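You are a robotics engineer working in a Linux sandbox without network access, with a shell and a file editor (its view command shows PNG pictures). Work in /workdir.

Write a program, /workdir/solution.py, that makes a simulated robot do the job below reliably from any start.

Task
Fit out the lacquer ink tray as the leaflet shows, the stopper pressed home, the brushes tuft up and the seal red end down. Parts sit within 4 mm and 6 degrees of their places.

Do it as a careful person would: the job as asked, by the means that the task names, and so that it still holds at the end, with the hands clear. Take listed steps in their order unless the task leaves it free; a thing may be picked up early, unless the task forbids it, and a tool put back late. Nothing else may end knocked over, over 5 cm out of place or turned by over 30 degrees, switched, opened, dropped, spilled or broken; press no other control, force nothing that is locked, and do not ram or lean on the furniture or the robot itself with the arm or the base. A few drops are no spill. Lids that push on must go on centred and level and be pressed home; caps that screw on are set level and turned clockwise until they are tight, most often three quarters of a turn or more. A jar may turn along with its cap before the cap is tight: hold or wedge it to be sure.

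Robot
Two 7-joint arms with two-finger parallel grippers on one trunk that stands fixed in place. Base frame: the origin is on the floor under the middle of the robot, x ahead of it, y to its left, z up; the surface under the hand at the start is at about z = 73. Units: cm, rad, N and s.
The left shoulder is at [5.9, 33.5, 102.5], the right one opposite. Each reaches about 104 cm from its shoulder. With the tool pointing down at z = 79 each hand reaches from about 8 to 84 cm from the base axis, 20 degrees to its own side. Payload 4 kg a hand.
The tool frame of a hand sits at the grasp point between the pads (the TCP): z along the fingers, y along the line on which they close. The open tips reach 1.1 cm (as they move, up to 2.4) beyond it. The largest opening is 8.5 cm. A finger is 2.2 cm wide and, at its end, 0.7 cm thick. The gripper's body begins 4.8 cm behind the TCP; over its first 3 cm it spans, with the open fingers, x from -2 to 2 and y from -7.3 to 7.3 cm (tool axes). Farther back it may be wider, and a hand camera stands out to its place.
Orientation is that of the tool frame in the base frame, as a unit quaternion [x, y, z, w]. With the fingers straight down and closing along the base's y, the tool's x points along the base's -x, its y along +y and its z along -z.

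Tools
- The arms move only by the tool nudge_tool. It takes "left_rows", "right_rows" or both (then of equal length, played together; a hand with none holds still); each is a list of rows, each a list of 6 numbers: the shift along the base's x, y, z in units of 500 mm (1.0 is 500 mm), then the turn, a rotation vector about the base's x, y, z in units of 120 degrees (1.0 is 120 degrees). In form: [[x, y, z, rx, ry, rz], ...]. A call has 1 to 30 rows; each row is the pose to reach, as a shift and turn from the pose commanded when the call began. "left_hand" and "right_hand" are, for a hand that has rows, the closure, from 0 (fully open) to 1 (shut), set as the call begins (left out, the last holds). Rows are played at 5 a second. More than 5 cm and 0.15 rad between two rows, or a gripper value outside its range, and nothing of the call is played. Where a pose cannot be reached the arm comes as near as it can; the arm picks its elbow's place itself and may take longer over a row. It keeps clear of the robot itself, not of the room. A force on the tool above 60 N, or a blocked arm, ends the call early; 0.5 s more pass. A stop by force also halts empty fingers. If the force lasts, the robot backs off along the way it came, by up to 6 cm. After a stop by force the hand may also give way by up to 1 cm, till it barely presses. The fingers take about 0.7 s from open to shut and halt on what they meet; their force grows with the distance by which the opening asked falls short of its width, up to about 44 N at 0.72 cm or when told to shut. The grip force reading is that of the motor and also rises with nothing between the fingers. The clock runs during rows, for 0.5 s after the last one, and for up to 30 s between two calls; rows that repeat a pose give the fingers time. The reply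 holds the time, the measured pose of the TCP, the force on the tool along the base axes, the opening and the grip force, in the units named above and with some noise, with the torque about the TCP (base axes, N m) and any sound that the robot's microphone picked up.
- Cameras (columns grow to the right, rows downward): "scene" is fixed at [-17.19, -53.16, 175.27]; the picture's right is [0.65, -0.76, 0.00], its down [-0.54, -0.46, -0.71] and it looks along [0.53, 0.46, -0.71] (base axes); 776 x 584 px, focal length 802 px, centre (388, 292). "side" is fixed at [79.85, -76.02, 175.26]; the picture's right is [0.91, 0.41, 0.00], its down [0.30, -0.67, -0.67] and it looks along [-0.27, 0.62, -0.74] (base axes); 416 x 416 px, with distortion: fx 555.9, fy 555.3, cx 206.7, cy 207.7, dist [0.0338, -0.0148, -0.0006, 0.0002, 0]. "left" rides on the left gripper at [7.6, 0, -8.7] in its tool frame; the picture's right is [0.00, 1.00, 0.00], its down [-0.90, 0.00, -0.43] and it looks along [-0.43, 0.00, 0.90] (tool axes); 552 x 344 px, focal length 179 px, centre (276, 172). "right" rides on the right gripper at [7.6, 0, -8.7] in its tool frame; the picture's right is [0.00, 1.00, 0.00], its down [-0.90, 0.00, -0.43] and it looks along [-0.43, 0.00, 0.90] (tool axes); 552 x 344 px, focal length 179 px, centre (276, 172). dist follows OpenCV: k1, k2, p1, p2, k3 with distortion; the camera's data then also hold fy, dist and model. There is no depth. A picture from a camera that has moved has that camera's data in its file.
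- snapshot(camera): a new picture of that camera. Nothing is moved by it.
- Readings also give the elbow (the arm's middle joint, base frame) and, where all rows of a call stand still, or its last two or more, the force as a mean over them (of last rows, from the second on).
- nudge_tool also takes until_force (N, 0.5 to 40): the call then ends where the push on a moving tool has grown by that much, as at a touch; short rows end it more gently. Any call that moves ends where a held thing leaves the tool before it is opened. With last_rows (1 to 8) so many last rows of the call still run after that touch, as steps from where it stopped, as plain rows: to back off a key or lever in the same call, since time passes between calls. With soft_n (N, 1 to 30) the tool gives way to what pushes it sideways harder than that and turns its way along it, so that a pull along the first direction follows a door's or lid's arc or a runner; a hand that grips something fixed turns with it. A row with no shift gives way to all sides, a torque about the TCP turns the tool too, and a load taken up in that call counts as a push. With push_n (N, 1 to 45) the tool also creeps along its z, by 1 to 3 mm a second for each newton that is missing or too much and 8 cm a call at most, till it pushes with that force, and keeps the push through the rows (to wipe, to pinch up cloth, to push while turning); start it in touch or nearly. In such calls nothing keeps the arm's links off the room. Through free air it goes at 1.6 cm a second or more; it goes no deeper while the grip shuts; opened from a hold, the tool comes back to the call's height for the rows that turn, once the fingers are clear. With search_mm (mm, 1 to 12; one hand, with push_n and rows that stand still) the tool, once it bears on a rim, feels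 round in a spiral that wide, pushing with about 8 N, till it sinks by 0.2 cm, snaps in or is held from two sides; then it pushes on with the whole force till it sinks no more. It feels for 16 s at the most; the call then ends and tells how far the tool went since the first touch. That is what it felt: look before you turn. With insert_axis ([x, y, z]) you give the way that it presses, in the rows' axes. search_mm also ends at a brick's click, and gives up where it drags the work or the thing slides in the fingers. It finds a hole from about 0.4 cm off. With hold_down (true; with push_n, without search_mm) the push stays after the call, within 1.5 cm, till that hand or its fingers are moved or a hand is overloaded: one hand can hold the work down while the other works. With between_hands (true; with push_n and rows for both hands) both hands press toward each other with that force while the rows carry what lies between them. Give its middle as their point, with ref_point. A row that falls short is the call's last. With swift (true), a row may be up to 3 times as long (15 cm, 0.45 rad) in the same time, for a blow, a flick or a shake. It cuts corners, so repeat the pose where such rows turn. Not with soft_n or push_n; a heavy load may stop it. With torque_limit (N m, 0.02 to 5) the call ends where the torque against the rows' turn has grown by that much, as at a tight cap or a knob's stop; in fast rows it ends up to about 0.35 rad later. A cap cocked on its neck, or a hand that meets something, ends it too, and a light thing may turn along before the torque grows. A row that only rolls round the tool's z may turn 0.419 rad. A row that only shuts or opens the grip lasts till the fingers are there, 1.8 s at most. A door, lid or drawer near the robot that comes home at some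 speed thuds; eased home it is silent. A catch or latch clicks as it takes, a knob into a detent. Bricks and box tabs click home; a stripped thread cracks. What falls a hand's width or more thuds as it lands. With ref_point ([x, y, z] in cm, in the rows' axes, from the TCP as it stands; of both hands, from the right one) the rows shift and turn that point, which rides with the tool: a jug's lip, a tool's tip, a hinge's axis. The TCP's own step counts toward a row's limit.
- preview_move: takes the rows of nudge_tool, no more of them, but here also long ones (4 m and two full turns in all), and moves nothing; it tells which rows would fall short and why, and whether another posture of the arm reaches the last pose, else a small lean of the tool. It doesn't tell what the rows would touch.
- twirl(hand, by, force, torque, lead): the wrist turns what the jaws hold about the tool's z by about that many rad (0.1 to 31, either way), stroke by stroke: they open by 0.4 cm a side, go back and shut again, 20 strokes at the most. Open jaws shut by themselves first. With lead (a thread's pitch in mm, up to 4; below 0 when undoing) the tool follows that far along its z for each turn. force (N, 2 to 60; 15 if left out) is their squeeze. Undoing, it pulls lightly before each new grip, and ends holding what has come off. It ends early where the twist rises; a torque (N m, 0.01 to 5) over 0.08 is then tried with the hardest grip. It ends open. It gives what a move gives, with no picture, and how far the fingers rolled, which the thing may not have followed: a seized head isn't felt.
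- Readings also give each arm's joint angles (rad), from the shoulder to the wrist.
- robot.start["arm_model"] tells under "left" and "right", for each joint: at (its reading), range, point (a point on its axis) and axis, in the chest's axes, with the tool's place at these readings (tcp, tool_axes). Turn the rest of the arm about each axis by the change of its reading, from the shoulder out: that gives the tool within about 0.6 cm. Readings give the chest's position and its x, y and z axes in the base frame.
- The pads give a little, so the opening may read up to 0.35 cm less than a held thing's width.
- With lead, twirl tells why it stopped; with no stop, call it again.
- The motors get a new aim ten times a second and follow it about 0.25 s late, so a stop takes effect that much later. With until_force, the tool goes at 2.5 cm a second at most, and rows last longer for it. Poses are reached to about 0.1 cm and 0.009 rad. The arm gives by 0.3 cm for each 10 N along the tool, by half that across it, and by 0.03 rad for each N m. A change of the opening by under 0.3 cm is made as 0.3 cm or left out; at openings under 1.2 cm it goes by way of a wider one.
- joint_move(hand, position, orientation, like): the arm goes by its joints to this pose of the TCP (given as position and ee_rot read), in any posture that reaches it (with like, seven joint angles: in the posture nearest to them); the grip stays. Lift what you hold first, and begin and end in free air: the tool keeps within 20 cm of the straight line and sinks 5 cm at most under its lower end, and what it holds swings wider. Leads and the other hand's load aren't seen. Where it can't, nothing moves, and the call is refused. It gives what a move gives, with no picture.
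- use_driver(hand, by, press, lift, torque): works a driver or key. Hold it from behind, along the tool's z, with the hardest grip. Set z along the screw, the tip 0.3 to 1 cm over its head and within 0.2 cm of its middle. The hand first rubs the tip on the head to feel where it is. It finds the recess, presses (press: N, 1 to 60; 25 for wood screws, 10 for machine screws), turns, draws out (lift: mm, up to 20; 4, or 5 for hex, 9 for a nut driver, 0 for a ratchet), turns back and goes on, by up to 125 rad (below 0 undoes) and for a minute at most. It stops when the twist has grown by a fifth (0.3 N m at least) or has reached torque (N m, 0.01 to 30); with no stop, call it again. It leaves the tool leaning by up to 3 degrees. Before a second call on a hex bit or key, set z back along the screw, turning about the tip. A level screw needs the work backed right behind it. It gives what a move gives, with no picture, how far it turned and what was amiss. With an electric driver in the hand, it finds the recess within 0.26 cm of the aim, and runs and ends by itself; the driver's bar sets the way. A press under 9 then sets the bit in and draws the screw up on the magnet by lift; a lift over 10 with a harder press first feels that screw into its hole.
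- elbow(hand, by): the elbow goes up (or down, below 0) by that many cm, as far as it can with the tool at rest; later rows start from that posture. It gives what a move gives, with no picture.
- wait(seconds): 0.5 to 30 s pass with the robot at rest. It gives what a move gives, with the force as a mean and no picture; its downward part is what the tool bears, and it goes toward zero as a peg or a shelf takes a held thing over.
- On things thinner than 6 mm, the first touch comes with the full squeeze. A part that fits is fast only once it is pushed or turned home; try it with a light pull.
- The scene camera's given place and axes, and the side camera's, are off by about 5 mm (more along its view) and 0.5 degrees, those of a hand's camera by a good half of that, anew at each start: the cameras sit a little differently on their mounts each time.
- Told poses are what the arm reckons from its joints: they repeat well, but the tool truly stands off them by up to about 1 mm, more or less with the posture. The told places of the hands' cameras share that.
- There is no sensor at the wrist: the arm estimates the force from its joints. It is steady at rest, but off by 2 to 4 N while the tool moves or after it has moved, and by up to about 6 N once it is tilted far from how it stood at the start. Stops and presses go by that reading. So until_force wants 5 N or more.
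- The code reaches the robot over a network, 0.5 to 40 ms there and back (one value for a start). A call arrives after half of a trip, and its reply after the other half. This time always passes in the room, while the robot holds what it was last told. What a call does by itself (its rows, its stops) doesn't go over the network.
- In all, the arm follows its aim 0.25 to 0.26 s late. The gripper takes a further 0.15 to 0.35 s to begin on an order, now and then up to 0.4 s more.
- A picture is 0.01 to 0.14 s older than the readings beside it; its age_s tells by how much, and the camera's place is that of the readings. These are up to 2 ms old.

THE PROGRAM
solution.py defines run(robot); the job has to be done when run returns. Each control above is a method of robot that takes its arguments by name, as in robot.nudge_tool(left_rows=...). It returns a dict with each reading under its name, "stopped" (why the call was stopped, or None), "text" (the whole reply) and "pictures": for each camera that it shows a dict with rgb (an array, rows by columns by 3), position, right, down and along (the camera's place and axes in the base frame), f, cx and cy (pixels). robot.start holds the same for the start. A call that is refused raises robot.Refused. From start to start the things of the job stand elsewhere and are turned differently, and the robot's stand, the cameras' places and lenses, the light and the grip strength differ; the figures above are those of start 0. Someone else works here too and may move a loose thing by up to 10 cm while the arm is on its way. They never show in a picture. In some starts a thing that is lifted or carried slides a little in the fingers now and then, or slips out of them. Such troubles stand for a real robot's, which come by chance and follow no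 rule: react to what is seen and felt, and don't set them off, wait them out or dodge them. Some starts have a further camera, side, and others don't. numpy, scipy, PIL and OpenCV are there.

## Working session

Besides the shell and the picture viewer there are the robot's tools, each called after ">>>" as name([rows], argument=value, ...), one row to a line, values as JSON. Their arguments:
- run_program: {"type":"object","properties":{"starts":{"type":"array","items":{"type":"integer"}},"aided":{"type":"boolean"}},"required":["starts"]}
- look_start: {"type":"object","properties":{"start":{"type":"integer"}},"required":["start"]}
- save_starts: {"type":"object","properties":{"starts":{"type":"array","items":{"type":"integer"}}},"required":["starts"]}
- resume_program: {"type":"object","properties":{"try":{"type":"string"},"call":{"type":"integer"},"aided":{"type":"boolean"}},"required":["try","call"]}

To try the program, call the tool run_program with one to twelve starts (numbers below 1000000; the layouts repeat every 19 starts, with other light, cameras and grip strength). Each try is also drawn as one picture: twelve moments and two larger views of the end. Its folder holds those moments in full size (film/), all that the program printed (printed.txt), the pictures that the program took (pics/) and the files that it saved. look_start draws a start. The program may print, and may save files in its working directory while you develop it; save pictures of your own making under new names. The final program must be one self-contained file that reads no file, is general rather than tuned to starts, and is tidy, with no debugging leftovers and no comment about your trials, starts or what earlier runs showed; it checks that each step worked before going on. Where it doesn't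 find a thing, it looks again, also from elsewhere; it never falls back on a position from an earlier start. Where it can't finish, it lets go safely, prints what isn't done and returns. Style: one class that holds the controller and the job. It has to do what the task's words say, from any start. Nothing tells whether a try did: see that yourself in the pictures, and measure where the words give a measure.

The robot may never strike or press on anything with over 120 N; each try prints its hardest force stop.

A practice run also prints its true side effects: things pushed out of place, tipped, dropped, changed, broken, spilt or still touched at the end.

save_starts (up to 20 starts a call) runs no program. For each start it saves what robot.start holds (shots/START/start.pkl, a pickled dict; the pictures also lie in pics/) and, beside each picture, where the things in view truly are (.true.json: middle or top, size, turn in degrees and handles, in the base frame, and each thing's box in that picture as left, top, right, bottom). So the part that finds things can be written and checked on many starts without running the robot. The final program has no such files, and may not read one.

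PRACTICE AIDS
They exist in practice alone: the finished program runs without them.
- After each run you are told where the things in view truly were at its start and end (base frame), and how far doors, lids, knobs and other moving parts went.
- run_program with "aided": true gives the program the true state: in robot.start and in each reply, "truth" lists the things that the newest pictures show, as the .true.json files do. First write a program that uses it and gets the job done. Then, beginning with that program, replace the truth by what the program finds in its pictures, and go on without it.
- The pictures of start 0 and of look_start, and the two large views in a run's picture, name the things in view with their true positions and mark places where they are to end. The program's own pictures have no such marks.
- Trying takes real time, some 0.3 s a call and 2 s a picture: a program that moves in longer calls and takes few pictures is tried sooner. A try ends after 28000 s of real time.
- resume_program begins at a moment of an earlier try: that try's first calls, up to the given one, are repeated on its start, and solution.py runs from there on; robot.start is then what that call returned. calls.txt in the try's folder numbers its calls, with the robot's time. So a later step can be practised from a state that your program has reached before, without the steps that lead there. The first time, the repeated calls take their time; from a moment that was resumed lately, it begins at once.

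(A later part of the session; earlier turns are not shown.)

```bash
cd /workdir && cat src/d_finder.py
```

```text
def likelihood(features, material):
    """The logarithm of how well each colour fits the material."""
    mean, spread = np.split(np.array(COLOURS[material]), 2)
    red, yellow = unit(mean[1:])
    whiten = np.array([[1, 0, 0], [0, red, yellow], [0, -yellow, red]]) / spread[:, None]
    scores = cv2.transform(features, np.c_[whiten, -whiten @ mean] / 2)
    return -3.5 * cv2.log(cv2.transform(scores * scores, np.ones((1, 4)))) - np.float32(np.log(spread.prod()))


def lighting(view, expected, usual):
    """The colour that the light gives the board at each pixel, told from the bare board and table nearby."""
    means = np.float32([colour[:3] for colour in COLOURS.values()])
    colours = view.colours[::4, ::4] - means[expected[::2, ::2]] + means[1]
    field = np.broadcast_to(np.float32(usual), colours.shape)
    for tolerance, reach in ((2.0, 40), (1.0, 9)):
        misfit = (((colours - field) / (0.4, 0.04, 0.05) / tolerance) ** 2).sum(2, keepdims=True)
        weight = np.float32(np.isin(expected[::2, ::2, None], (1, 2)) / (1 + misfit) ** 2)
        sums = cv2.GaussianBlur(np.dstack([weight * (colours - field), weight]), (0, 0), reach)
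        field = field + sums[..., :3] / (sums[..., 3:] + 0.04)
    return cv2.resize(field, view.shape[::-1])


def sight_of(view, layers, model, board_colour):
    """What a view tells about a model, given the rendered layers of everything else.

    It has the depth that covers each pixel, the same with the borders of other things covered too, and for
    each of the model's materials how much better it explains each pixel than what is expected there.
    """
    depths = np.stack([depth for depth, _ in layers])
    expected = np.take_along_axis(np.stack([material for _, material in layers]), depths.argmin(0)[None], 0)[0]
    cover = cv2.erode(depths.min(0), np.ones((3, 3))) + 0.3
    cover[[0, -1]] = cover[:, [0, -1]] = 0
    borders = cv2.morphologyEx(expected, cv2.MORPH_GRADIENT, np.ones((3, 3))) > 0
    paper, table = (np.uint8(expected == MATERIALS.index(material)) for material in ("paper", "table"))
    borders |= cv2.dilate(paper, np.ones((7, 7))) & cv2.dilate(table, np.ones((7, 7))) > 0
    if view.features is None:
        view.features = view.colours - lighting(view, expected, board_colour) + np.float32(COLOURS["board"][:3])
        view.best = np.max([likelihood(view.features, material) for material in MATERIALS], 0)
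    background, regions, evidence = view.best - 2, {}, {}
    for index in np.unique(expected):
        region = cv2.resize(np.uint8(expected == index), view.shape[::-1], interpolation=cv2.INTER_NEAREST)
        region = regions[MATERIALS[index]] = cv2.dilate(region, np.ones((3, 3))) > 0
        known = likelihood(view.features[region][None], MATERIALS[index])[0] if index else view.best[region] - 0.5
        background[region] = np.maximum(background[region], known)
    for index in np.unique(model.faces.materials):
        evidence[index] = np.clip(likelihood(view.features, MATERIALS[index]) - background, -2, 2)
        for material in set(regions).intersection(LOOK_ALIKES.get(MATERIALS[index], ())):
            evidence[index][regions[material]] = np.minimum(evidence[index][regions[material]], 0.4)
    return SimpleNamespace(view=view, cover=cover, edge_cover=np.where(borders, 0, cover), evidence=evidence,
                           expected=expected)


def exposed(model, pose, eye):
    """Which of the model's face points can be seen from this place."""
    eye = carry(inverse(pose), eye)
    rays = model.faces.points - eye
    shown = (rays * model.faces.normals).sum(1) < 0
    if len(model.solids) > 1:
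        shown[shown] = np.min([strike(solid, eye, rays[shown])[0] for solid in model.solids], 0) > 0.995
    return shown


def witness(sight, model, pose):
    """The face and edge points that a view can tell about, for poses near this one."""
    eye = sight.view.pose[:3, 3]
    faces, edges = exposed(model, pose, eye), outline(model, pose, eye)
    distance = np.linalg.norm(carry(pose, model.middle) - eye)
    return SimpleNamespace(sight=sight, distance=distance, weight=20 / max(distance, 12),
                           points=model.faces.points[faces], normals=model.faces.normals[faces],
                           materials=model.faces.materials[faces], area=model.faces.area,
                           edges=model.edges.points[edges], along=model.edges.along[edges],
                           lengths=model.edges.length[edges])


def bearings(eyes, points, directions):
    """How far each point is from each eye, and the cosine between its direction and the way there."""
    ranges = np.sqrt((eyes ** 2).sum(1)[:, None] - 2 * eyes @ points.T + (points ** 2).sum(1))
    return ranges, (eyes @ directions.T - (points * directions).sum(1)) / ranges


def support(witnesses, poses):
    """For each pose: the colour evidence and its area, and the length of edges found and looked for.

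    Areas and lengths count as large as they appear, so a pose gains nothing by filling the same pixels otherwise.
    """
    totals = np.zeros((4, len(poses)))
    for each in witnesses:
        view, cover = each.sight.view, each.sight.cover
        eyes = carry(inverse(poses), view.pose[:3, 3])
        if len(each.points):
            pixels, depths = project(view, each.points, poses)
            ranges, cosines = bearings(eyes, each.points, each.normals)
            area = each.weight * each.area * (each.distance / ranges) ** 2 * np.maximum(cosines, 0)
            area *= unhidden(cover, pixels, depths)
            for index in np.unique(each.materials):
                pick = each.materials == index
                totals[0] += (sample(each.sight.evidence[index], pixels[:, pick]) * area[:, pick]).sum(1)
            totals[1] += area.sum(1)
        if len(each.edges):
            pixels, depths = project(view, each.edges, poses)
            run = project(view, each.edges + 0.03 * each.along, poses)[0] - pixels
            tensor, (x, y) = sample(view.tensor, pixels), np.moveaxis(unit(run), -1, 0)
            across = tensor[..., 0] * y * y + tensor[..., 1] * x * x - 2 * tensor[..., 2] * x * y
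            along = tensor[..., 0] + tensor[..., 1] - across
            ranges, cosines = bearings(eyes, each.edges, each.along)
            length = each.weight * each.lengths * each.distance / ranges * np.sqrt(1.0001 - cosines ** 2)
            length *= unhidden(each.sight.edge_cover, pixels, depths)
            totals[2] += (length * across / (across + 3 * along + EDGE_CONTRAST ** 2)).sum(1)
            totals[3] += length.sum(1)
    return totals


def merit(totals):
    return totals[0] + 1.5 * (totals[2] - 0.2 * totals[3])


def judge(sights, model, pose):
    return support([witness(sight, model, pose) for sight in sights], pose[None])[:, 0]


def fittest(sights, model, poses):
    return max(poses, key=lambda pose: merit(judge(sights, model, pose)))


def quality(totals, trust=0.0):
    """How well colours and edges bear a pose out, from about 0 to 1. Trust counts as so much of a good fit."""
    return (totals[0] / 2 + totals[2] + 0.6 * trust) / (totals[1] + totals[3] + 1 + trust)


def borne_out(totals):
    """Whether a pose fits well, or at least its edges do where the colours say little."""
    return quality(totals) > SEEN or quality(totals) > 0.15 and totals[2] > 0.65 * totals[3] + 1.5


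def shape_score(model, sight, pose):
    return merit(judge([sight], model, pose))


def mark_score(sign, sight, pose):
    """How well a view shows a mark at this pose; below 0 where it should but doesn't."""
    def fine(values):
        return unit((values - cv2.GaussianBlur(values, (0, 0), 3.5)).ravel())

    view, matches = sight.view, []
    slant = angle(view.pose[:3, 3] - pose[:3, 3], pose[:3, 2])
    for x, y in itertools.product(np.linspace(-0.12, 0.12, 5), repeat=2):
        pixels, depths = project(view, sign.points, pose @ shift(x, y))
        if unhidden(sight.cover, pixels, depths).mean() < 0.9 or slant > 72:
            return 0.0
        matches.append(fine(sample(view.colours, pixels) @ sign.colour) @ fine(sign.pattern))
    return 10 * (max(matches) - 0.25)


def notch_score(model, window, sight, pose):
    """How well a view shows a divider at this pose, above all its notch, which differs from the wood on both sides."""
    side = unit(carry(inverse(pose), sight.view.pose[:3, 3]) - window)[1]
    points = window + np.stack(np.meshgrid(np.linspace(-1.2, 1.2, 25), [0.29 * np.sign(side)], [-0.18, 0, 0.18]), -1)[0]
    pixels, depths = project(sight.view, points, pose)
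    if abs(side) < 0.2 or unhidden(sight.cover, pixels, depths).mean() < 0.9:
        return shape_score(model, sight, pose)
    colours = cv2.blur(sample(sight.view.colours, pixels).mean(1) * (1, 3, 3), (1, 4))
    contrast = ((colours[9:16] - colours[2:9]) * (colours[9:16] - colours[16:23])).sum(1).max()
    return shape_score(model, sight, pose) + 20 * (np.sqrt(max(contrast, 0.0)) - 0.1)


def overhang(view, rod, pose):
    """How far below its noted foot a rod seems to end: at the first step away from its own colour."""
    toward = unit(carry(inverse(pose), view.pose[:3, 3]) * (1, 1, 0))
    reaches = np.arange(-2.4, 3.2, 0.03)
    lanes = np.array([carry(turn("z", bearing), toward) for bearing in (-20, 0, 20)]) * (rod.size[0] / 2 - 0.04)
    points = lanes[:, None] + np.outer(0.04 - reaches, (0, 0, 1))
    colours = sample(view.colours, project(view, points, pose)[0]).mean(0) * (1, 2, 2)
    steps = np.linalg.norm(np.roll(colours, 4, 0) - np.roll(colours, -4, 0), axis=1)
    foreign = np.maximum(np.linalg.norm(colours - np.median(colours[reaches < -1.2], 0), axis=1) - 0.25, 0)
    scores = np.tanh(steps / 0.25) - 0.1 * np.roll(np.minimum(foreign, 0.3).cumsum(), 8) - 0.35 * np.tanh(abs(reaches))
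    peaks = steps >= np.maximum(np.roll(steps, 1), np.roll(steps, -1))
    peaks &= (reaches > -1.2) & (reaches < 2.9) & (scores > 0.1)
    return reaches[peaks][scores[peaks].argmax()] if peaks.any() else 0.0


def capped(ray):
    """The ray scaled so that the greater of its rise and its run is 1."""
    return ray / max(ray[2], np.hypot(*ray[:2]))


def footed(view, rod, pose, touched):
    """The pose of a held, upright rod with its foot where the view shows it.

    A foot that shows far too low has slid down the pads. Otherwise it is mostly nearer or farther than noted,
    all the more once a touch has told its height.
    """
    reach = overhang(view, rod, pose)
    share = 1.0 if touched else 0.85 * (reach < 0.55)
    return shift(*reach * (share * capped((view.pose - pose)[:3, 3]) - (0, 0, 1))) @ pose


def slipped(sight, part, pose, pads, touched):
    """The likeliest pose of a held part. Carried, it may have slid down the pads; touched, swivelled on them."""
    axis = sight.view.tool[:3, 1]
    slides, swivels = (grid.ravel() for grid in np.meshgrid(np.arange(0.0, 0.05 if touched else 2.5, 0.08),
                                                            [0.0] if part.tall else np.linspace(-1.0, 1.0, 21) ** 3))
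    steps = np.c_[np.outer(slides, unit(axis * axis[2] - (0, 0, 1))), np.outer(swivels * 1.5 / part.size.max(), axis)]
    trials = stepped(pose, steps, pads)
    totals = support([witness(sight, part, pose)], trials)
    doubt = (0.05 if touched else 0.14) * steps.any(1) + 0.2 * abs(swivels)
    return trials[(merit(totals) / (totals[1] + totals[3] + 1).mean() - doubt).argmax()]


def likeliest(sights, part, pose, trust=0.0):
    """The best of a pose and its twins, and whether it is clearly better than those unlike it.

    Twins that are unlike the pose must be better than that by the trust.
    """
    if not part.twins:
        return pose, True
    rivals = pose @ np.array([np.eye(4), *part.twins])
    scores = np.array([sum(part.telltale(sight, rival) for sight in sights) for rival in rivals])
    alike = (rivals[:, None, :3, :3] * rivals[:, :3, :3]).sum((2, 3)) > 1 + 2 * np.cos(0.25)
    best = (scores + trust * alike[0]).argmax()
    return rivals[best], scores[best] - scores[~alike[best]].max() > CLEAR


def clearest(sights, model, pose, count):
    """The sights that show most of the model."""
    def shown(sight):
        pixels, depths = project(sight.view, model.edges.points, pose)
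        return (unhidden(sight.cover, pixels, depths) / depths).sum()

    return sorted(sights, key=shown, reverse=True)[:count]


def rested(model, poses, floors):
    """The poses raised or lowered until they bear on what is under them."""
    points = carry(poses, np.vstack([model.edges.points[::2], model.faces.points[::3]]))
    poses = poses.copy()
    poses[:, 2, 3] += np.clip(0, -headroom(floors[0], points), -headroom(floors[1], points))
    return poses


def leeway(model, distance):
    """The shifts and turns (rad) that each move the model by about this distance."""
    arms = np.hypot(np.roll(model.size, 1), np.roll(model.size, 2)) / 2
    return np.r_[[distance] * 3, np.minimum(1.3 * distance / arms, 0.5 * distance)]


def polish(sights, model, pose, spread, floors=None, level=False, rounds=9):
    """Climbs to the pose that suits the pictures best, by ever narrower random trials; if level, without tilting."""
    random, root, middle = np.random.default_rng(0), np.diag(spread), shift(*model.middle)
    for count in range(rounds):
        if count % 3 == 0:
            witnesses = [witness(sight, model, pose) for sight in sights]
        steps = random.standard_normal((90, 6)) @ root.T
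        steps[0] = 0
        if level:
            steps[:, 3:] = np.outer(steps[:, 3:] @ pose[2, :3], pose[2, :3])
        trials = pose @ middle @ rigid(steps) @ inverse(middle)
        if floors is not None:
            trials = rested(model, trials, floors)
            steps[:, :3] = (inverse(pose @ middle) @ trials @ middle)[:, :3, 3]
        elite = steps[np.argsort(-merit(support(witnesses, trials)))[:14]]
        root = np.linalg.cholesky(0.7 * elite.T @ elite / len(elite) + 0.12 * root @ root.T)
        pose = pose @ middle @ rigid(elite.mean(0)) @ inverse(middle)
    return pose


def settle(sights, model, pose, reach, floors):
    """Fits a pose that is known to within the reach, level on its support unless the pictures speak against that."""
    free = polish(sights, model, pose, leeway(model, reach), floors)
    level = fittest(sights, model, [polish(sights, model, levelled(model, each), leeway(model, reach), floors, True, 6)
                                    for each in (pose, free)])
    gaps = [headroom(floor, carry(level, model.edges.points)) for floor in floors]
    level = shift(z=-min(gaps, key=abs)) @ level
    level = align(sights, model, level, springs([0.3, 0.3, 0.03, 0.1, 0.1, 4]), (3, 2, 2))
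    free = align(sights, model, free, springs([0.2] * 3 + [3] * 3), (3, 2, 2))
    tilted, even = (judge(sights, model, each) for each in (free, level))
    margin = (0.12 if gaps[0] - gaps[1] < 0.1 else 0.03) * (tilted[1] + tilted[3]) + len(sights)
    return free if merit(tilted) > merit(even) + margin else level


def apart(model, one, other):
    """How far the model's outside moves from one pose to the other."""
    return max(clearance(carry(inverse(b) @ a, model.corners), model.solids).max()
               for a, b in ((one, other), (other, one)))


def laid(model, attitude):
    """The attitude moved so that the model lies on the origin."""
    return shift(*-carry(attitude, model.middle)[:2], -carry(attitude, model.corners)[:, 2].min()) @ attitude


def chart(sights, material, points):
    """How strongly the views speak for the material at each of these points; where none shows it, they don't."""
    total, weight = -1.0, 1.0
    for sight in sights:
        pixels, depths = project(sight.view, points)
        share = unhidden(sight.cover, pixels, depths - 1) * 20 / np.maximum(depths, 12)
        total, weight = total + share * sample(sight.evidence[material], pixels), weight + share
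    return np.float32(np.maximum(total / weight, -0.7))


def around(point, depth, width):
    """The area that reaches this far from a point along the base's x and y."""
    return (point[0] - depth, point[0] + depth), (point[1] - width, point[1] + width)


def seeds(sights, model, attitudes, ground, area, count):
    """The likeliest places for a part that lies on the ground in one of these attitudes."""
    pitch = 0.4
    axes = [np.arange(low, high, pitch) for low, high in area]
    grid = np.stack(np.meshgrid(*axes, [0.0], indexing="ij"), -1)[:, :, 0]
    grid[..., 2] = heights(ground, grid)
    charts, scores = {}, []
    for attitude in attitudes:
        points = carry(attitude, model.faces.points - 0.1 * model.faces.normals)
        weights = np.clip(model.faces.normals @ attitude[2, :3] + 0.25, 0, 1)
        keys = np.c_[np.round(points[:, 2] / 1.2).astype(int), model.faces.materials]
        reach, total = int(np.abs(points[:, :2]).max() / pitch) + 1, 0
        for level, index in np.unique(keys[weights > 0], axis=0):
            if (level, index) not in charts:
                charts[level, index] = chart(sights, index, grid + (0, 0, 1.2 * level))
            kernel, pick = np.zeros((2 * reach + 1,) * 2, np.float32), (keys == (level, index)).all(1)
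            np.add.at(kernel, tuple(np.round(points[pick, :2] / pitch).astype(int).T + reach), weights[pick])
            total = total + cv2.filter2D(charts[level, index], -1, kernel, borderType=cv2.BORDER_REPLICATE)
        scores.append(total)
    chosen, best, peaks = np.argmax(scores, 0), np.max(scores, 0), []
    best[abs(grid[..., 2] - TABLE_HEIGHT) > 10] = -np.inf
    for _ in range(count):
        peak = np.unravel_index(best.argmax(), best.shape)
        peaks.append(shift(*grid[peak]) @ attitudes[chosen[peak]])
        near = abs(carry(inverse(peaks[-1]), grid) - model.middle) < model.size / 2 + 1.0
        best[near.all(-1)] = -np.inf
    return peaks


def levelled(model, pose):
    """The pose turned about the model's middle into the nearest attitude in which it can lie."""
    ups = np.array([(attitude @ twin)[2, :3] for attitude in model.attitudes for twin in (np.eye(4), *model.twins)])
    if len(model.symmetries) > 4:
        bearing = np.degrees(np.arctan2(pose[2, 1], pose[2, 0]))
        ups = carry(turn("z", bearing), np.c_[np.hypot(ups[:, 0], ups[:, 1]), 0 * ups[:, 2], ups[:, 2]])
    else:
        ups = carry(model.symmetries, ups).reshape(-1, 3)
    up = pose[:3, :3] @ ups[(ups @ pose[2, :3]).argmax()]
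    lean = unit(np.cross(up, (0, 0, 1))) * np.arccos(min(up[2], 1.0))
    return stepped(pose, np.r_[0, 0, 0, lean], carry(pose, model.middle))


def squared(model, pose):
    """The pose of a round model spun about its axis so that its y is level; other poses stay as they are."""
    if len(model.symmetries) <= 4:
        return pose
    if pose[2, 2] > 0.999:
        return pose @ turn("z", -np.degrees(np.arctan2(pose[1, 0], pose[0, 0])))
    return pose @ turn("z", np.degrees(np.arctan2(pose[2, 1], pose[2, 0])))


def calibrate(views, camera):
    """The true place of a hand's camera in the tool's frame, told by the open gripper in these views.

    In their mean the gripper stays sharp while all else is washed out.
    """
    mean = SimpleNamespace(**{**vars(views[0]), "pose": camera, "image": np.mean([view.image for view in views], 0)})
    sight = SimpleNamespace(view=mean, cover=np.pad(np.full(np.array(mean.shape) // 2 - 2, 99.0, np.float32), 1))

    def agreement(pose):
        offsets, weights = edge_terms(sight, GRIPPER_OUTLINE, pose, 2)[:, 6:].T
        return weights @ (abs(offsets) < 1) / (weights.sum() + 20)

    poses = [align([sight], GRIPPER_OUTLINE, shift(*start), springs([0.3] * 6), (30, 30, 20, 20, 12, 8, 5, 3, 2, 2),
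                   np.eye(4), camera[:3, 3]) for start in itertools.product((-0.4, 0.0, 0.4), repeat=3)]
    return inverse(max(poses, key=agreement)) @ camera
```

```bash
cd /workdir && cat src/e_planner.py && sed -n 1,400p src/f_job.py
```

```text
# ----------------------------------------------------------------------------------- planning

MAX_LEAN, FULL_GAP = 65.0, 8.52
CAMERA_PLACE = np.array([7.6, 0.0, -10.0])
ROW_UNITS = np.repeat([50.0, np.radians(120)], 3)


@functools.lru_cache(maxsize=None)
def gripper_points(gap):
    """Points on the pads' ends, on the whole fingers, and on the body of the gripper."""
    solids = gripper_solids(gap)
    pads = np.vstack([solid.corners for solid in solids[:2]])
    fingers = [solid.corners for solid in solids[:8]] + [edge_points([solid], 0.5).points for solid in solids[:6]]
    fingers += [edge_points([solid], 0.9).points for solid in solids[6:8]]
    body = [solid.corners for solid in solids[8:]] + [face_points(solids[6:], 1.3).points]
    body = np.vstack(body)
    return np.float32(pads[pads[:, 2] > 0]), np.float32(np.vstack(fingers)), np.float32(body[body[:, 2] < -4.7])


def grasps_of(part, pinch):
    """Poses of the tool in the part's frame, by direction and by place, and how insecure each hold is."""
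    low, high = np.array([(pinch.xs[k], 0.0, pinch.zs[k]) for k in (0, 1)])
    xs, zs = (np.linspace(a - 1.05, b + 1.05, 2 * round((b - a + 2.1) / 0.3) + 1) if b - a < 4
              else np.linspace(a, b, 17) for a, b in (pinch.xs, pinch.zs))
    places = np.array([(x, 0.0, z) for x in xs for z in zs])
    flips = (0, 180) if len(part.symmetries) % 2 else (0,)
    turns = np.array([turn("y", pitch) @ turn("z", flip) for pitch in range(0, 360, 15) for flip in flips])
    tools = rigid(np.c_[places, 0 * places]) @ turns[:, None] @ shift(z=1.1 - fingertip(pinch.width))
    contacts = np.clip(places, low, high)
    x, _, z = np.moveaxis((contacts - places) @ turns[:, :3, :3], -1, 0)
    bite = np.min([1.1 - abs(x), 1.1 - z, (1.8 - abs(x) - z) / np.sqrt(2)], 0)
    lever = np.linalg.norm(carry(pinch.frame, contacts) - part.balance, axis=1)
    cost = 0.6 / np.maximum(bite, 0.1) ** 2 + part.heft * lever
    pad = tools[..., 2, :] @ np.c_[gripper_solids(pinch.width)[0].corners, np.ones(12)].T
    cost[(bite < 0.3) | (pad.min(-1) < pinch.span[0]) | (pad.max(-1) > pinch.span[1])] = np.inf
    clarity = (unit(carry(pinch.frame @ turns, CAMERA_PLACE)) @ part.aspects.T).max(1)
    cost += 2.0 * (clarity.max() - clarity)[:, None]
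    return pinch.frame @ tools, cost


def site_of(relief, solids):
    """The reliefs, with their margins, that the gripper must clear where these solids lie."""
    whole = relief_of(solids, relief)
    return SimpleNamespace(shut=widened(relief, 0.1), open=widened(whole, 0.1), body=widened(whole, 0.7),
                           near=widened(relief, 0.5), far=widened(relief, 1.5))


def fit_at(site, tools, width, allowance):
    """For each pose of the tool at a site: how cramped it is, the best opening, and how far it must stay up."""
    tools, options = np.float32(tools), []
    shut = carry(tools, gripper_points(width)[1])
    for slack, cost in ((1.6, 0.0), (0.7, 0.6)):
        gap = float(np.clip(width + slack, 1.4, FULL_GAP))
        fingers, body = (carry(tools, points) for points in gripper_points(gap)[1:])
        drop = np.max([0.12 - headroom(site.shut, shut), 0.12 - headroom(site.open, fingers),
                       0.6 - headroom(site.body, body), np.zeros(len(tools))], 0)
        cost += (0.8 * (headroom(site.near, fingers) + drop < 0) + 0.8 * (headroom(site.far, body) + drop < 1.2)
                 + 0.5 * (drop > 0) + 2.5 * drop)
        options.append([np.where(drop > allowance, np.inf, cost), np.full(len(tools), gap), drop])
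    return np.where(options[0][0] <= options[1][0], *options)


def cheapest(own, ends, examine, limit):
    """The row of least cost and its best column at each end, or None if it costs more than the limit.

    The tables of the ends hold lower bounds; examine(end, rows, columns) gives what is still to be added.
    """
    checked = [np.zeros(table.shape, bool) for table in ends]
    for batch in itertools.count(20, 10):
        totals = own + sum(table.min(1) for table in ends)
        rows = np.argsort(totals)[:batch]
        rows = rows[totals[rows] < limit]
        if not len(rows):
            return None
        columns = [table[rows].argmin(1) for table in ends]
        fresh = [~marks[rows, picks] for marks, picks in zip(checked, columns)]
        if not any(flags[0] for flags in fresh):
            return totals[rows[0]], rows[0], [picks[0] for picks in columns]
        for end, flags in enumerate(fresh):
            if flags.any():
                index = rows[flags], columns[end][flags]
                ends[end][index] += examine(end, *index)
                checked[end][index] = True


def straight(start, end):
    """Closely spaced poses from one to another."""
    return stepped(start, np.linspace(0, 1, 400)[:, None] * difference(start, end))


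def sweeps(start, end, home):
    """The ways from one pose to another, each with how much of a detour it is.

    They turn either way round: as the tool leans, or upright in between, or also drawn toward a home place.
    """
    shares = np.linspace(0, 1, 400)[:, None]
    relative = Rotation.from_matrix(end[:3, :3] @ start[:3, :3].T)
    yaw = 2 * np.arctan2(*relative.as_quat(canonical=True)[2:])
    swing = (Rotation.from_rotvec([0, 0, -yaw]) * relative).as_rotvec()
    shifts, bulge = shares * (end - start)[:3, 3], np.clip(4 * np.minimum(shares, 1 - shares), 0, 1)
    for total in (yaw, yaw - np.copysign(2 * np.pi, yaw)):
        turns = Rotation.from_rotvec(shares * (0, 0, total)) * Rotation.from_rotvec(shares * swing)
        axes = turns.apply(start[:3, 2])
        righting = unit(np.cross(axes, (0, 0, -1))) * np.arccos(np.clip(-axes[:, 2:], -1, 1))
        for righted, drawn in ((0, 0.0), (0, 0.4), (1, 0.0), (1, 0.4)):
            steps = np.c_[shifts + drawn * bulge * (home - start[:3, 3] - shifts) * (1, 1, 0),
                          (Rotation.from_rotvec(righted * bulge * righting) * turns).as_rotvec()]
            yield stepped(start, steps), righted, drawn + 0.05 * abs(total)


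def paced(poses, pace):
    """Rows along closely spaced poses, at most the pace apart, and closer at both ends."""
    turns = Rotation.from_matrix(poses[:, :3, :3])
    lengths = np.maximum(np.linalg.norm(np.diff(poses[:, :3, 3], axis=0), axis=1) / pace,
                         (turns[1:] * turns[:-1].inv()).magnitude() / 0.12).cumsum()
    middles = np.arange(int(lengths[-1] + 3) if lengths[-1] > 0.5 else 1) + 0.5
    marks = np.minimum(np.minimum(middles, middles[::-1]) / 2, 1).cumsum()
    return list(poses[1:][np.searchsorted(lengths, lengths[-1] * marks[:-1] / marks[-1])]) + [poses[-1]]


# ------------------------------------------------------------------------------------- the job

# The leaflet's order. A name that comes again stands for a second look at that part.
STEPS = ["short divider", "long divider", "long divider", "inkstone", "rest", "pot", "dropper", "lid", "stopper",
         "dropper", "ink stick", "stand", "bamboo brush", "black brush", "red brush", "seal",
         "inkstone", "lid", "dropper", "stopper", "ink stick", "bamboo brush", "black brush", "red brush", "seal"]
HOVER, LOOK_GAP, PASSING_GAP, SHOVE_LEAD = 3.0, 5.0, 2.6, 1.3
SAFE_HEIGHT, TURNING_PLACE = 104.0, np.array([50.0, 25.0, 138.0])
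PRESS_FORCE, SIDEWAYS_GIVE = 48.0, 0.012
PROBES = [(0.0, 0.0), (0.001, 0.0), (-0.1, 0.0), (0.1, 0.0), (0.0, 0.1), (0.0, -0.1), (-0.2, 0.0), (0.2, 0.0),
          (0.1, 0.1), (-0.1, -0.1), (0.1, -0.1), (-0.1, 0.1)]


class InkTrayJob:
    """Drives the robot, keeps track of where everything is, and works through the leaflet.

    A step that goes wrong raises RuntimeError; the hand then lets go safely and the step begins anew.
    """

    def __init__(self, robot):
        self.robot, self.reading = robot, robot.start
        self.parts = kit()
        self.cameras = {hand: inverse(self.tool(hand)) @ view_of(robot.start["pictures"][hand]).pose for hand in SIDE}
        self.board_colours = {hand: np.array(BOARD_COLOUR) for hand in SIDE}
        self.views, self.survey_views, self.count = [], [], 0
        self.poses, self.since, self.missing, self.staged, self.done = {}, {}, set(), set(), set()
        self.board, self.fixed = None, [box((-50.0, 150.0), (-100.0, 100.0), (0.0, TABLE_HEIGHT + BOARD), "board")]
        self.ground = self.base = relief_of(self.fixed)
        self.hand, self.held, self.width, self.grasp, self.hold = "right", None, None, None, None
        self.handicaps = dict.fromkeys(SIDE, 0.0)

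    # ---- moving

    def tool(self, hand=None):
        hand = hand or self.hand
        pose = shift(*self.reading[f"{hand}_position"])
        pose[:3, :3] = Rotation.from_quat(self.reading[f"{hand}_ee_rot"]).as_matrix()
        return pose

    def at(self, pose, distance, rotation):
        """Whether the tool is within this distance and rotation of a pose."""
        return (abs(difference(self.tool(), pose)) < np.repeat([distance, rotation], 3)).all()

    def gap(self, hand=None):
        return self.reading[f"{hand or self.hand}_finger_gap"]

    def force(self):
        return np.array(self.reading[f"{self.hand}_force"])

    def command(self, control, **arguments):
        """Calls a control of the robot and makes sure that a held part is still there."""
        try:
            self.reading = getattr(self.robot, control)(**arguments)
        except self.robot.Refused as refusal:
            raise RuntimeError(f"the robot refused a move: {refusal}") from refusal
        if self.held:
            self.put(self.held, self.tool() @ self.hold)
            if self.gap() < self.width - 0.35 or "left the tool" in (self.reading["stopped"] or ""):
                self.missing.add(self.held)
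                self.held = None
                raise RuntimeError("it slipped from the fingers")

    def play(self, poses, gap=None, **options):
        """Takes the working hand through these poses. Returns whether something stopped it."""
        if gap is not None:
            options[f"{self.hand}_hand"] = float(np.clip(1 - gap / FULL_GAP, 0, 1))
        origin = self.tool()
        while len(poses):
            steps = np.array([difference(origin, pose) for pose in poses[:30]])
            count = int(np.cumprod(np.linalg.norm(steps[:, 3:], axis=1) < 2.8).sum())
            self.command("nudge_tool", **{f"{self.hand}_rows": (steps[:count] / ROW_UNITS).tolist()}, **options)
            if self.reading["stopped"]:
                return True
            origin, poses = poses[count - 1], poses[count:]
        return False

    def glide(self, goal, pace=1.5, **options):
        """Moves the tool straight to a pose. Returns whether something stopped it."""
        return self.play(paced(straight(self.tool(), goal), pace), **options)

    def trim(self, goal, slack):
        """Moves the tool to a nearby pose, until its tips or the foot of its load are within about the slack."""
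        points = gripper_points(round(self.gap(), 1))[0]
        if self.held:
            corners = self.parts[self.held].corners
            points = carry(self.hold, corners[corners[:, 2] < 0.2])
        for allowed in slack * np.linspace(0.7, 1.4, 8):
            errors = (carry(self.tool(), points) - carry(goal, points)) * (1.0, 1.0, 0.3)
            if np.linalg.norm(errors, axis=1).max() < allowed or self.glide(goal, until_force=9.0):
                break

    def grip(self, gap):
        self.play([self.tool()] * 2, gap)

    def sweep_to(self, goal, gap=None):
        """Takes the tool straight up, across above all things, and straight down. Returns whether it got there."""
        start, joints = self.tool(), np.array(self.reading[f"{self.hand}_joint angles"])
        routes, relief = [], widened(self.relief(), 1.2)
        for poses, righted, detour in sweeps(start, goal, np.array([45.0, 20.0 * SIDE[self.hand], 0.0])):
            poses[:, 2, 3] = self.safe_heights(relief, poses, max(self.gap(), gap or 0))
            angles, cost = postures(self.hand, poses[np.r_[0:400:14, -1]])
            if abs(np.diff(angles, axis=0)).max() < 0.9 and abs(angles[0, 6] - joints[6]) < 2.0:
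                routes.append((cost[1:-1].max() + detour + righted * (3.0 if self.held else 0.3), poses))
        cost, poses = min(routes, key=lambda route: route[0], default=(np.inf, None))
        if cost == np.inf:
            return False
        pace = 3.5 if self.held else 4.5
        if start[2, 3] < poses[0, 2, 3] - 0.3:
            self.glide(poses[0], pace)
            poses = np.vstack([straight(self.tool(), poses[14]), poses[15:]])
        rows = paced(poses, pace)
        if goal[2, 3] < poses[-1, 2, 3] - 0.3:
            rows += [poses[-1], *paced(straight(poses[-1], goal), 2.5)]
        self.play(rows[:-1] + [goal], gap)
        return self.at(goal, 0.5, 0.04)

    def travel(self, goal, gap=None):
        """Brings the tool to a pose. Where rows do not lead there, the arm's joints first turn it high up."""
        if self.sweep_to(goal, gap):
            return
        wrist = TURNING_PLACE * (1.0, SIDE[self.hand], 1.0)
        before, after = (shift(*wrist) @ shift(*WRIST * pose[:3, 2] - pose[:3, 3]) @ pose
                         for pose in (self.tool(), goal))
        if not self.sweep_to(before):
            self.glide(shift(z=max(SAFE_HEIGHT - self.tool()[2, 3], 0.0)) @ self.tool(), 3.5)
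        self.command("joint_move", hand=self.hand, position=after[:3, 3].tolist(),
                     orientation=Rotation.from_matrix(after[:3, :3]).as_quat().tolist(),
                     like=postures(self.hand, after)[0].tolist())
        if not self.sweep_to(goal, gap):
            self.handicaps[self.hand] += 1.5
            raise RuntimeError("the arm does not get there")

    def safe_heights(self, relief, poses, gap):
        """The heights at which the tool and its load can pass through these poses: rising early, sinking late."""
        points = np.vstack(gripper_points(round(gap, 1))[1:])
        if self.held:
            points = np.vstack([points, carry(self.hold, self.parts[self.held].edges.points[::3])])
        some = np.r_[0:len(poses):6, len(poses) - 1]
        needed = poses[some, 2, 3] - headroom(relief, carry(np.float32(poses[some]), points)) + 1.2
        way = np.r_[0, np.linalg.norm(np.diff(poses[:, :2, 3], axis=0), axis=1).cumsum()]
        ramps = needed - 0.6 * np.maximum(abs(way[:, None] - way[some]) - 6.0, 0)
        return np.maximum(ramps.max(1), poses[:, 2, 3])

    def use(self, hand):
        """Makes this hand the working one, with the other out of its way."""
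        if hand != self.hand:
            self.park()
            self.hand = hand

    def park(self):
        self.visit(upright(50.0, 46.0 * SIDE[self.hand], 100.0), spread=180)

    def visit(self, goal, gap=None, spread=30):
        """Travels to a pose, turned by up to the spread or leaning forward where that suits the arm."""
        turns = np.array([(yaw, lean) for yaw in range(-spread, spread + 1, 10) for lean in (0, 10, 20, 30)])
        goals = stepped(goal, [difference(np.eye(4), turn("y", -lean) @ turn("z", yaw)) for yaw, lean in turns])
        self.travel(goals[(self.discomfort(self.hand, goals) + ((turns / (spread, 30)) ** 2).sum(1) / 2).argmin()], gap)

    def discomfort(self, hand, tools):
        """How awkward each pose of the tool is for this arm, coming from where it stands."""
        lean = np.degrees(np.arccos(np.clip(-tools[..., 2, 2], -1, 1)))
        wrists = tools[..., :3, 3] - WRIST * tools[..., :3, 2]
        usable = ((lean < MAX_LEAN) & (np.minimum(tools[..., 1, 3] * SIDE[hand], wrists[..., 1] * SIDE[hand]) > -22)
                  & (np.hypot(wrists[..., 0], wrists[..., 1]) > 26))
        result = np.full(lean.shape, np.inf)
        if usable.any():
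            angles, cost = postures(hand, tools[usable])
            travel = 0.1 * abs(angles[:, 6] - self.reading[f"{hand}_joint angles"][6]) + 0.4 * (hand != self.hand)
            result[usable] = cost + travel + 0.5 * (lean[usable] / 45) ** 2 + self.handicaps[hand]
        return result

    def choose(self, tools, cost):
        """The best of these poses of the tool for either hand; that hand becomes the working one."""
        above = shift(z=12.0) @ tools
        costs = np.array([cost + self.discomfort(hand, tools) + 2 * np.isinf(self.discomfort(hand, above))
                          for hand in SIDE])
        if costs.min() == np.inf:
            raise RuntimeError("no hand gets near it")
        hand, index = np.unravel_index(costs.argmin(), costs.shape)
        self.use(list(SIDE)[hand])
        return tools[index]

    # ---- knowing what is where

    def look(self, hand=None):
        """Takes a picture with a hand's camera, by default that of the working hand."""
        hand = hand or self.hand
        view = view_of(self.robot.snapshot(camera=hand)["pictures"][hand])
        view.hand, view.gap, view.tool, view.number = hand, self.gap(hand), self.tool(hand), self.count
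        view.pose = view.tool @ self.cameras[hand]
        self.count += 1
        if self.held:
            self.since[self.held] = view.number
        else:
            self.views = self.views[-9:] + [view]
        return view

    def lay_board(self, pose):
        """Notes the board's pose, and the heights of all that is fixed."""
        self.board, self.fixed = pose, placed(pose, ground_solids() + fixture_solids())
        self.ground = relief_of(self.fixed + placed(pose, [CLUTTER]))
        self.base = relief_of(placed(pose, ground_solids() + [RACK_BASE]))

    def riders(self, name):
        """All that is seated in a thing, directly or not."""
        seated = [other for other in self.done if self.parts[other].host == name]
        return seated + [rider for other in seated for rider in self.riders(other)]

    def put(self, name, pose):
        """Notes a thing's pose; what is seated in it goes along."""
        for rider in self.riders(name):
            self.poses[rider] = pose @ inverse(self.poses[name]) @ self.poses[rider]
        self.poses[name] = pose

    def model(self, name):
        """What a thing looks like; one that has gone missing has taken along what is seated in it."""
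        part = self.parts[name]
        solids = [solid for rider in self.riders(name)
                  for solid in placed(inverse(self.poses[name]) @ self.poses[rider], self.parts[rider].solids)]
        if name not in self.missing or not solids:
            return part
        return SimpleNamespace(**{**vars(part), **vars(model_of(part.solids + solids, 0.7))})

    def relief(self, without=None):
        """The heights of everything but what is held, and one more thing."""
        omitted = {other for name in (without, self.held) if name for other in (name, *self.riders(name))}
        return relief_of([solid for name, pose in self.poses.items() if name not in omitted
                          for solid in placed(pose, self.parts[name].solids)], self.ground)

    def floors(self, name):
        """The lowest and the highest surface on which the thing might lie."""
        if name == "tray":
            return self.base, self.base
        fixtures = [] if "brush" in name else self.fixed
        low = relief_of(fixtures + placed(self.poses["tray"], self.parts["tray"].solids[:1]), self.base)
        return widened(low, -0.3), widened(self.relief(without=name), 0.2)

    def sights(self, name, views):
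        """What these views tell about one thing, with all others drawn where they are known to be."""
        sights, model = [], self.model(name)
        lost = self.missing.difference(self.riders(name))
        omitted = {name}.union(lost, *map(self.riders, lost))
        for view in views:
            gripper = gripper_solids(view.gap)[:9] + ([FINGER_SHADE] if view.gap < 1.25 else [])
            scene = {"gripper": (view.tool, gripper), len(self.fixed): (np.eye(4), self.fixed)}
            scene.update({other: (pose, self.parts[other].solids) for other, pose in self.poses.items()
                          if other not in omitted and self.since[other] <= view.number})
            for key, (pose, solids) in scene.items():
                relative = inverse(view.pose) @ pose
                if key not in view.layers or (abs(view.layers[key][0] - relative) > (0.003, 0.003, 0.003, 0.08)).any():
                    view.layers[key] = relative, render(view, placed(pose, solids))
            sights.append(sight_of(view, [view.layers[key][1] for key in scene], model, self.board_colours[view.hand]))
        return sights

    def recent(self, name):
        """The views taken since the thing last moved, the newest last."""
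        views = {view.number: view for view in self.survey_views + self.views}
        return [views[number] for number in sorted(views) if number >= self.since.get(name, 0)]

    def find(self, name, views, area, count=10):
        """Searches an area in these views for a thing. Returns its likeliest pose and the support for that."""
        part, sights, floors = self.model(name), self.sights(name, views), self.floors(name)
        trials = []
        for attitude in part.attitudes:
            spin = len(part.symmetries) > 4 and abs(attitude[2, 2]) > 0.9
            yaws = [0] if spin else np.arange(0, 360, 6 if part.size.max() > 12 else 12)
            yaws = np.arange(-132, -45, 6) if name == "tray" else yaws
            trials += seeds(sights, part, [turn("z", yaw) @ laid(part, attitude) for yaw in yaws], floors[0], area,
                            count // 2 if trials else count)

        def promise(pose):
            totals = judge(clearest(sights, part, pose, 4), part, pose)
            usual = abs(abs(pose[2, 2]) - abs(part.attitudes[0][2, 2])) < 0.1
            level = np.allclose(levelled(part, pose), pose, atol=0.01)
            return merit(totals) / (totals[1] + totals[3] + 20) ** 0.75 * (0.7 + 0.15 * usual + 0.15 * level)

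        trials = [polish(clearest(sights, part, pose, 2), part, pose, leeway(part, 0.7), floors, True, 3)
                  for pose in trials]
        best = max((settle(clearest(sights, part, pose, 4), part, pose, 0.4, floors)
                    for pose in sorted(trials, key=promise)[-(count + 2) // 3:]), key=promise)
        return best, judge(clearest(sights, part, best, 4), part, best)

    def overlook(self, hand, yaw=0.0):
        """Looks down on this hand's half of the board from four places."""
        self.use(hand)
        views = []
        for outward, ahead in ((28, 0), (28, 15), (12, 15), (10, 0)):
            self.visit(self.board @ upright(-SIDE[hand] * outward, ahead, 24.0, 90 + yaw), FULL_GAP)
            views.append(self.look())
        return views

    def find_tray(self):
        """Finds the tray from where the hands stand, or else from further places."""
        views, places = [self.look(hand) for hand in SIDE], [(45.0, -12.0), (65.0, -5.0), (55.0, -30.0)]
        while True:
            pose, totals = self.find("tray", views, ((25, 85), (-35, 35)))
            if quality(totals) > SEEN:
                return flat(pose, TABLE_HEIGHT + BOARD)
            if not places:
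                raise RuntimeError("the tray is not to be seen")
            self.use("left")
            self.use("right")
            self.visit(upright(*places.pop(0), 102.0))
            views.append(self.look())

    def correct_camera(self, views):
        """Learns the working camera's true place and its colours from these views of the board."""
        self.cameras[self.hand] = calibrate(views, self.cameras[self.hand])
        for view in views:
            view.pose = view.tool @ self.cameras[self.hand]
        self.board_colours[self.hand] = np.median(np.vstack(
            [sight.view.colours[::2, ::2][sight.expected == 1] for sight in self.sights("tray", views)]), 0)
        for view in views:
            view.features = None

    def discover(self, names):
        """Finds these parts in turn in the survey's views. Returns how much of the pictures they explain together."""
        self.poses = {name: pose for name, pose in self.poses.items() if name not in names}
        self.missing.difference_update(names)
        explained = 0.0
        for name in names:
            self.poses[name], totals = self.find(name, self.survey_views, self.board_area())
            self.since[name], explained = 0, explained + merit(totals)
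            if quality(totals) < GLIMPSED:
                self.missing.add(name)
        return explained

    def survey(self):
        """Finds the tray, corrects both cameras, and finds all the parts. One divider can pass for the other."""
        self.poses["tray"], self.since["tray"] = self.find_tray(), 0
        self.lay_board(self.poses["tray"])
        for hand in SIDE:
            views = self.overlook(hand)
            self.visit(self.board @ upright(0.0, -3.0, 12.0, 90 + 170 * SIDE[hand]))
            views.append(self.look())
            self.correct_camera(views)
            self.survey_views += views
        pose = settle(self.sights("tray", self.survey_views), self.parts["tray"], self.board, 0.5, self.floors("tray"))
        self.poses["tray"] = flat(pose, self.board[2, 3])
        self.lay_board(self.poses["tray"])
        self.discover(list(self.parts)[1:])
        self.discover(max(itertools.permutations(("short divider", "long divider")), key=self.discover))
        for name in sorted(self.missing):
            self.locate(name)

    def board_area(self):
        return around(carry(self.board, np.array([2.5, 4.0, 0.0])), 22.0, 38.0)

    def peek(self, name, earlier=(), wide=False):
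        """Looks at a thing, or widely at the ground round it, from a telling side unlike the earlier views."""
        part, pose, relief = self.parts[name], self.poses[name], self.relief(without=name)
        if wide:
            pose = shift(z=self.board[2, 3] - carry(pose, part.middle)[2]) @ pose
        target, aspects = carry(pose, part.middle), pose[:3, :3] @ part.aspects.T
        options = [(yaw, rise, lean, stretch) for yaw in range(0, 360, 15) for rise in (25, 40, 55, 70)
                   for lean in (0, 20, 40) if -30 < 65 - rise - lean < 16 for stretch in (1.0, 1.25, 1.6, 2.0, 2.6)]
        tools = np.array([upright(0, 0, 0, yaw, lean) for yaw, _, lean, _ in options])
        ways = np.array([-(turn("z", yaw) @ turn("y", rise))[:3, 0] for yaw, rise, _, _ in options])
        stretches = np.array(options)[:, 3]
        eyes = ways * stretches[:, None] * (22.0 if wide else max(9.0, 0.75 * part.size.max()))
        tools[:, :3, 3] = target + eyes - carry(tools, self.cameras["left"][:3, 3])
        cost = 3 * np.log(stretches) - (4 * ways[:, 2] if wide else 3 * (ways @ aspects).max(1))
        local = carry(inverse(tools @ self.cameras["left"]) @ pose, part.edges.points[::7])
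        cost += 8 * ((abs(local[..., :2] / local[..., 2:] - (0.0, -0.3)) > (1.3, 0.6)).any(-1)).mean(-1)
        cost += sum(2 * (ways @ unit(view.pose[:3, 3] - target)) ** 6 for view in earlier)
        cost += 4 * (headroom(widened(relief, 0.3), target + np.linspace(0.1, 1, 30)[:, None] * eyes[:, None]) < 0)
        points = carry(np.float32(tools), np.vstack(gripper_points(LOOK_GAP)[1:]))
        cost[headroom(widened(self.relief(), 1.5), points) < (6.0 if wide else 1.5)] = np.inf
        self.travel(self.choose(tools, cost), LOOK_GAP)
        return self.look()

    def nearest(self, name, count):
        """The sights of the newest view and of the nearest other ones that were taken since a thing last moved."""
        *older, newest = self.recent(name)
        middle = carry(self.poses[name], self.parts[name].middle)
        older = [view for view in older if angle(middle - view.pose[:3, 3], view.pose[:3, 2]) < 42]
        older.sort(key=lambda view: np.linalg.norm(middle - view.pose[:3, 3]))
        return self.sights(name, [newest, *older[:count - 1]])

    def track(self, name):
        """Fits a thing anew with the newest view. Returns whether that shows it, at its place or moved from it."""
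        part, pose, floors, sights = self.parts[name], self.poses[name], self.floors(name), self.nearest(name, 3)
        found, _ = self.find(name, [sights[0].view], around(carry(pose, part.middle), 11.0, 11.0), 3)
        guesses = [pose, found] if 0.4 < apart(part, pose, found) < 1.5 else [pose]
        if part.size.max() < 3.0:
            spot = shift(*carry(pose, part.middle)[:2], pose[2, 3])
            guesses += [spot @ turn("z", yaw) @ laid(part, part.attitudes[0]) for yaw in range(0, 360, 45)]
            guesses += [spot @ laid(part, attitude) for attitude in part.attitudes[1:]]
        guesses = [polish(sights, part, each, leeway(part, 0.3), floors, True, 4) for each in guesses]
        pose = settle(sights, part, fittest(sights, part, guesses), 0.3, floors)
        seen = fittest(sights[:1], part, [settle(sights[:1], part, pose, 0.5, floors), found])
        nudged = align(sights[:1], part, pose, springs([0.1] * 3 + [0.5] * 3))
        joint, alone = (judge(sights[:1], part, each) for each in (nudged, seen))
        if not (borne_out(joint) or borne_out(alone)):
            return False
        if (quality(alone) > quality(joint) + 0.15 or not borne_out(joint)) and apart(part, pose, seen) > 0.3:
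            pose, self.since[name] = seen, sights[0].view.number
        twins = (pose @ np.array([np.eye(4), *part.twins])[:, None] @ part.symmetries).reshape(-1, 4, 4)
```

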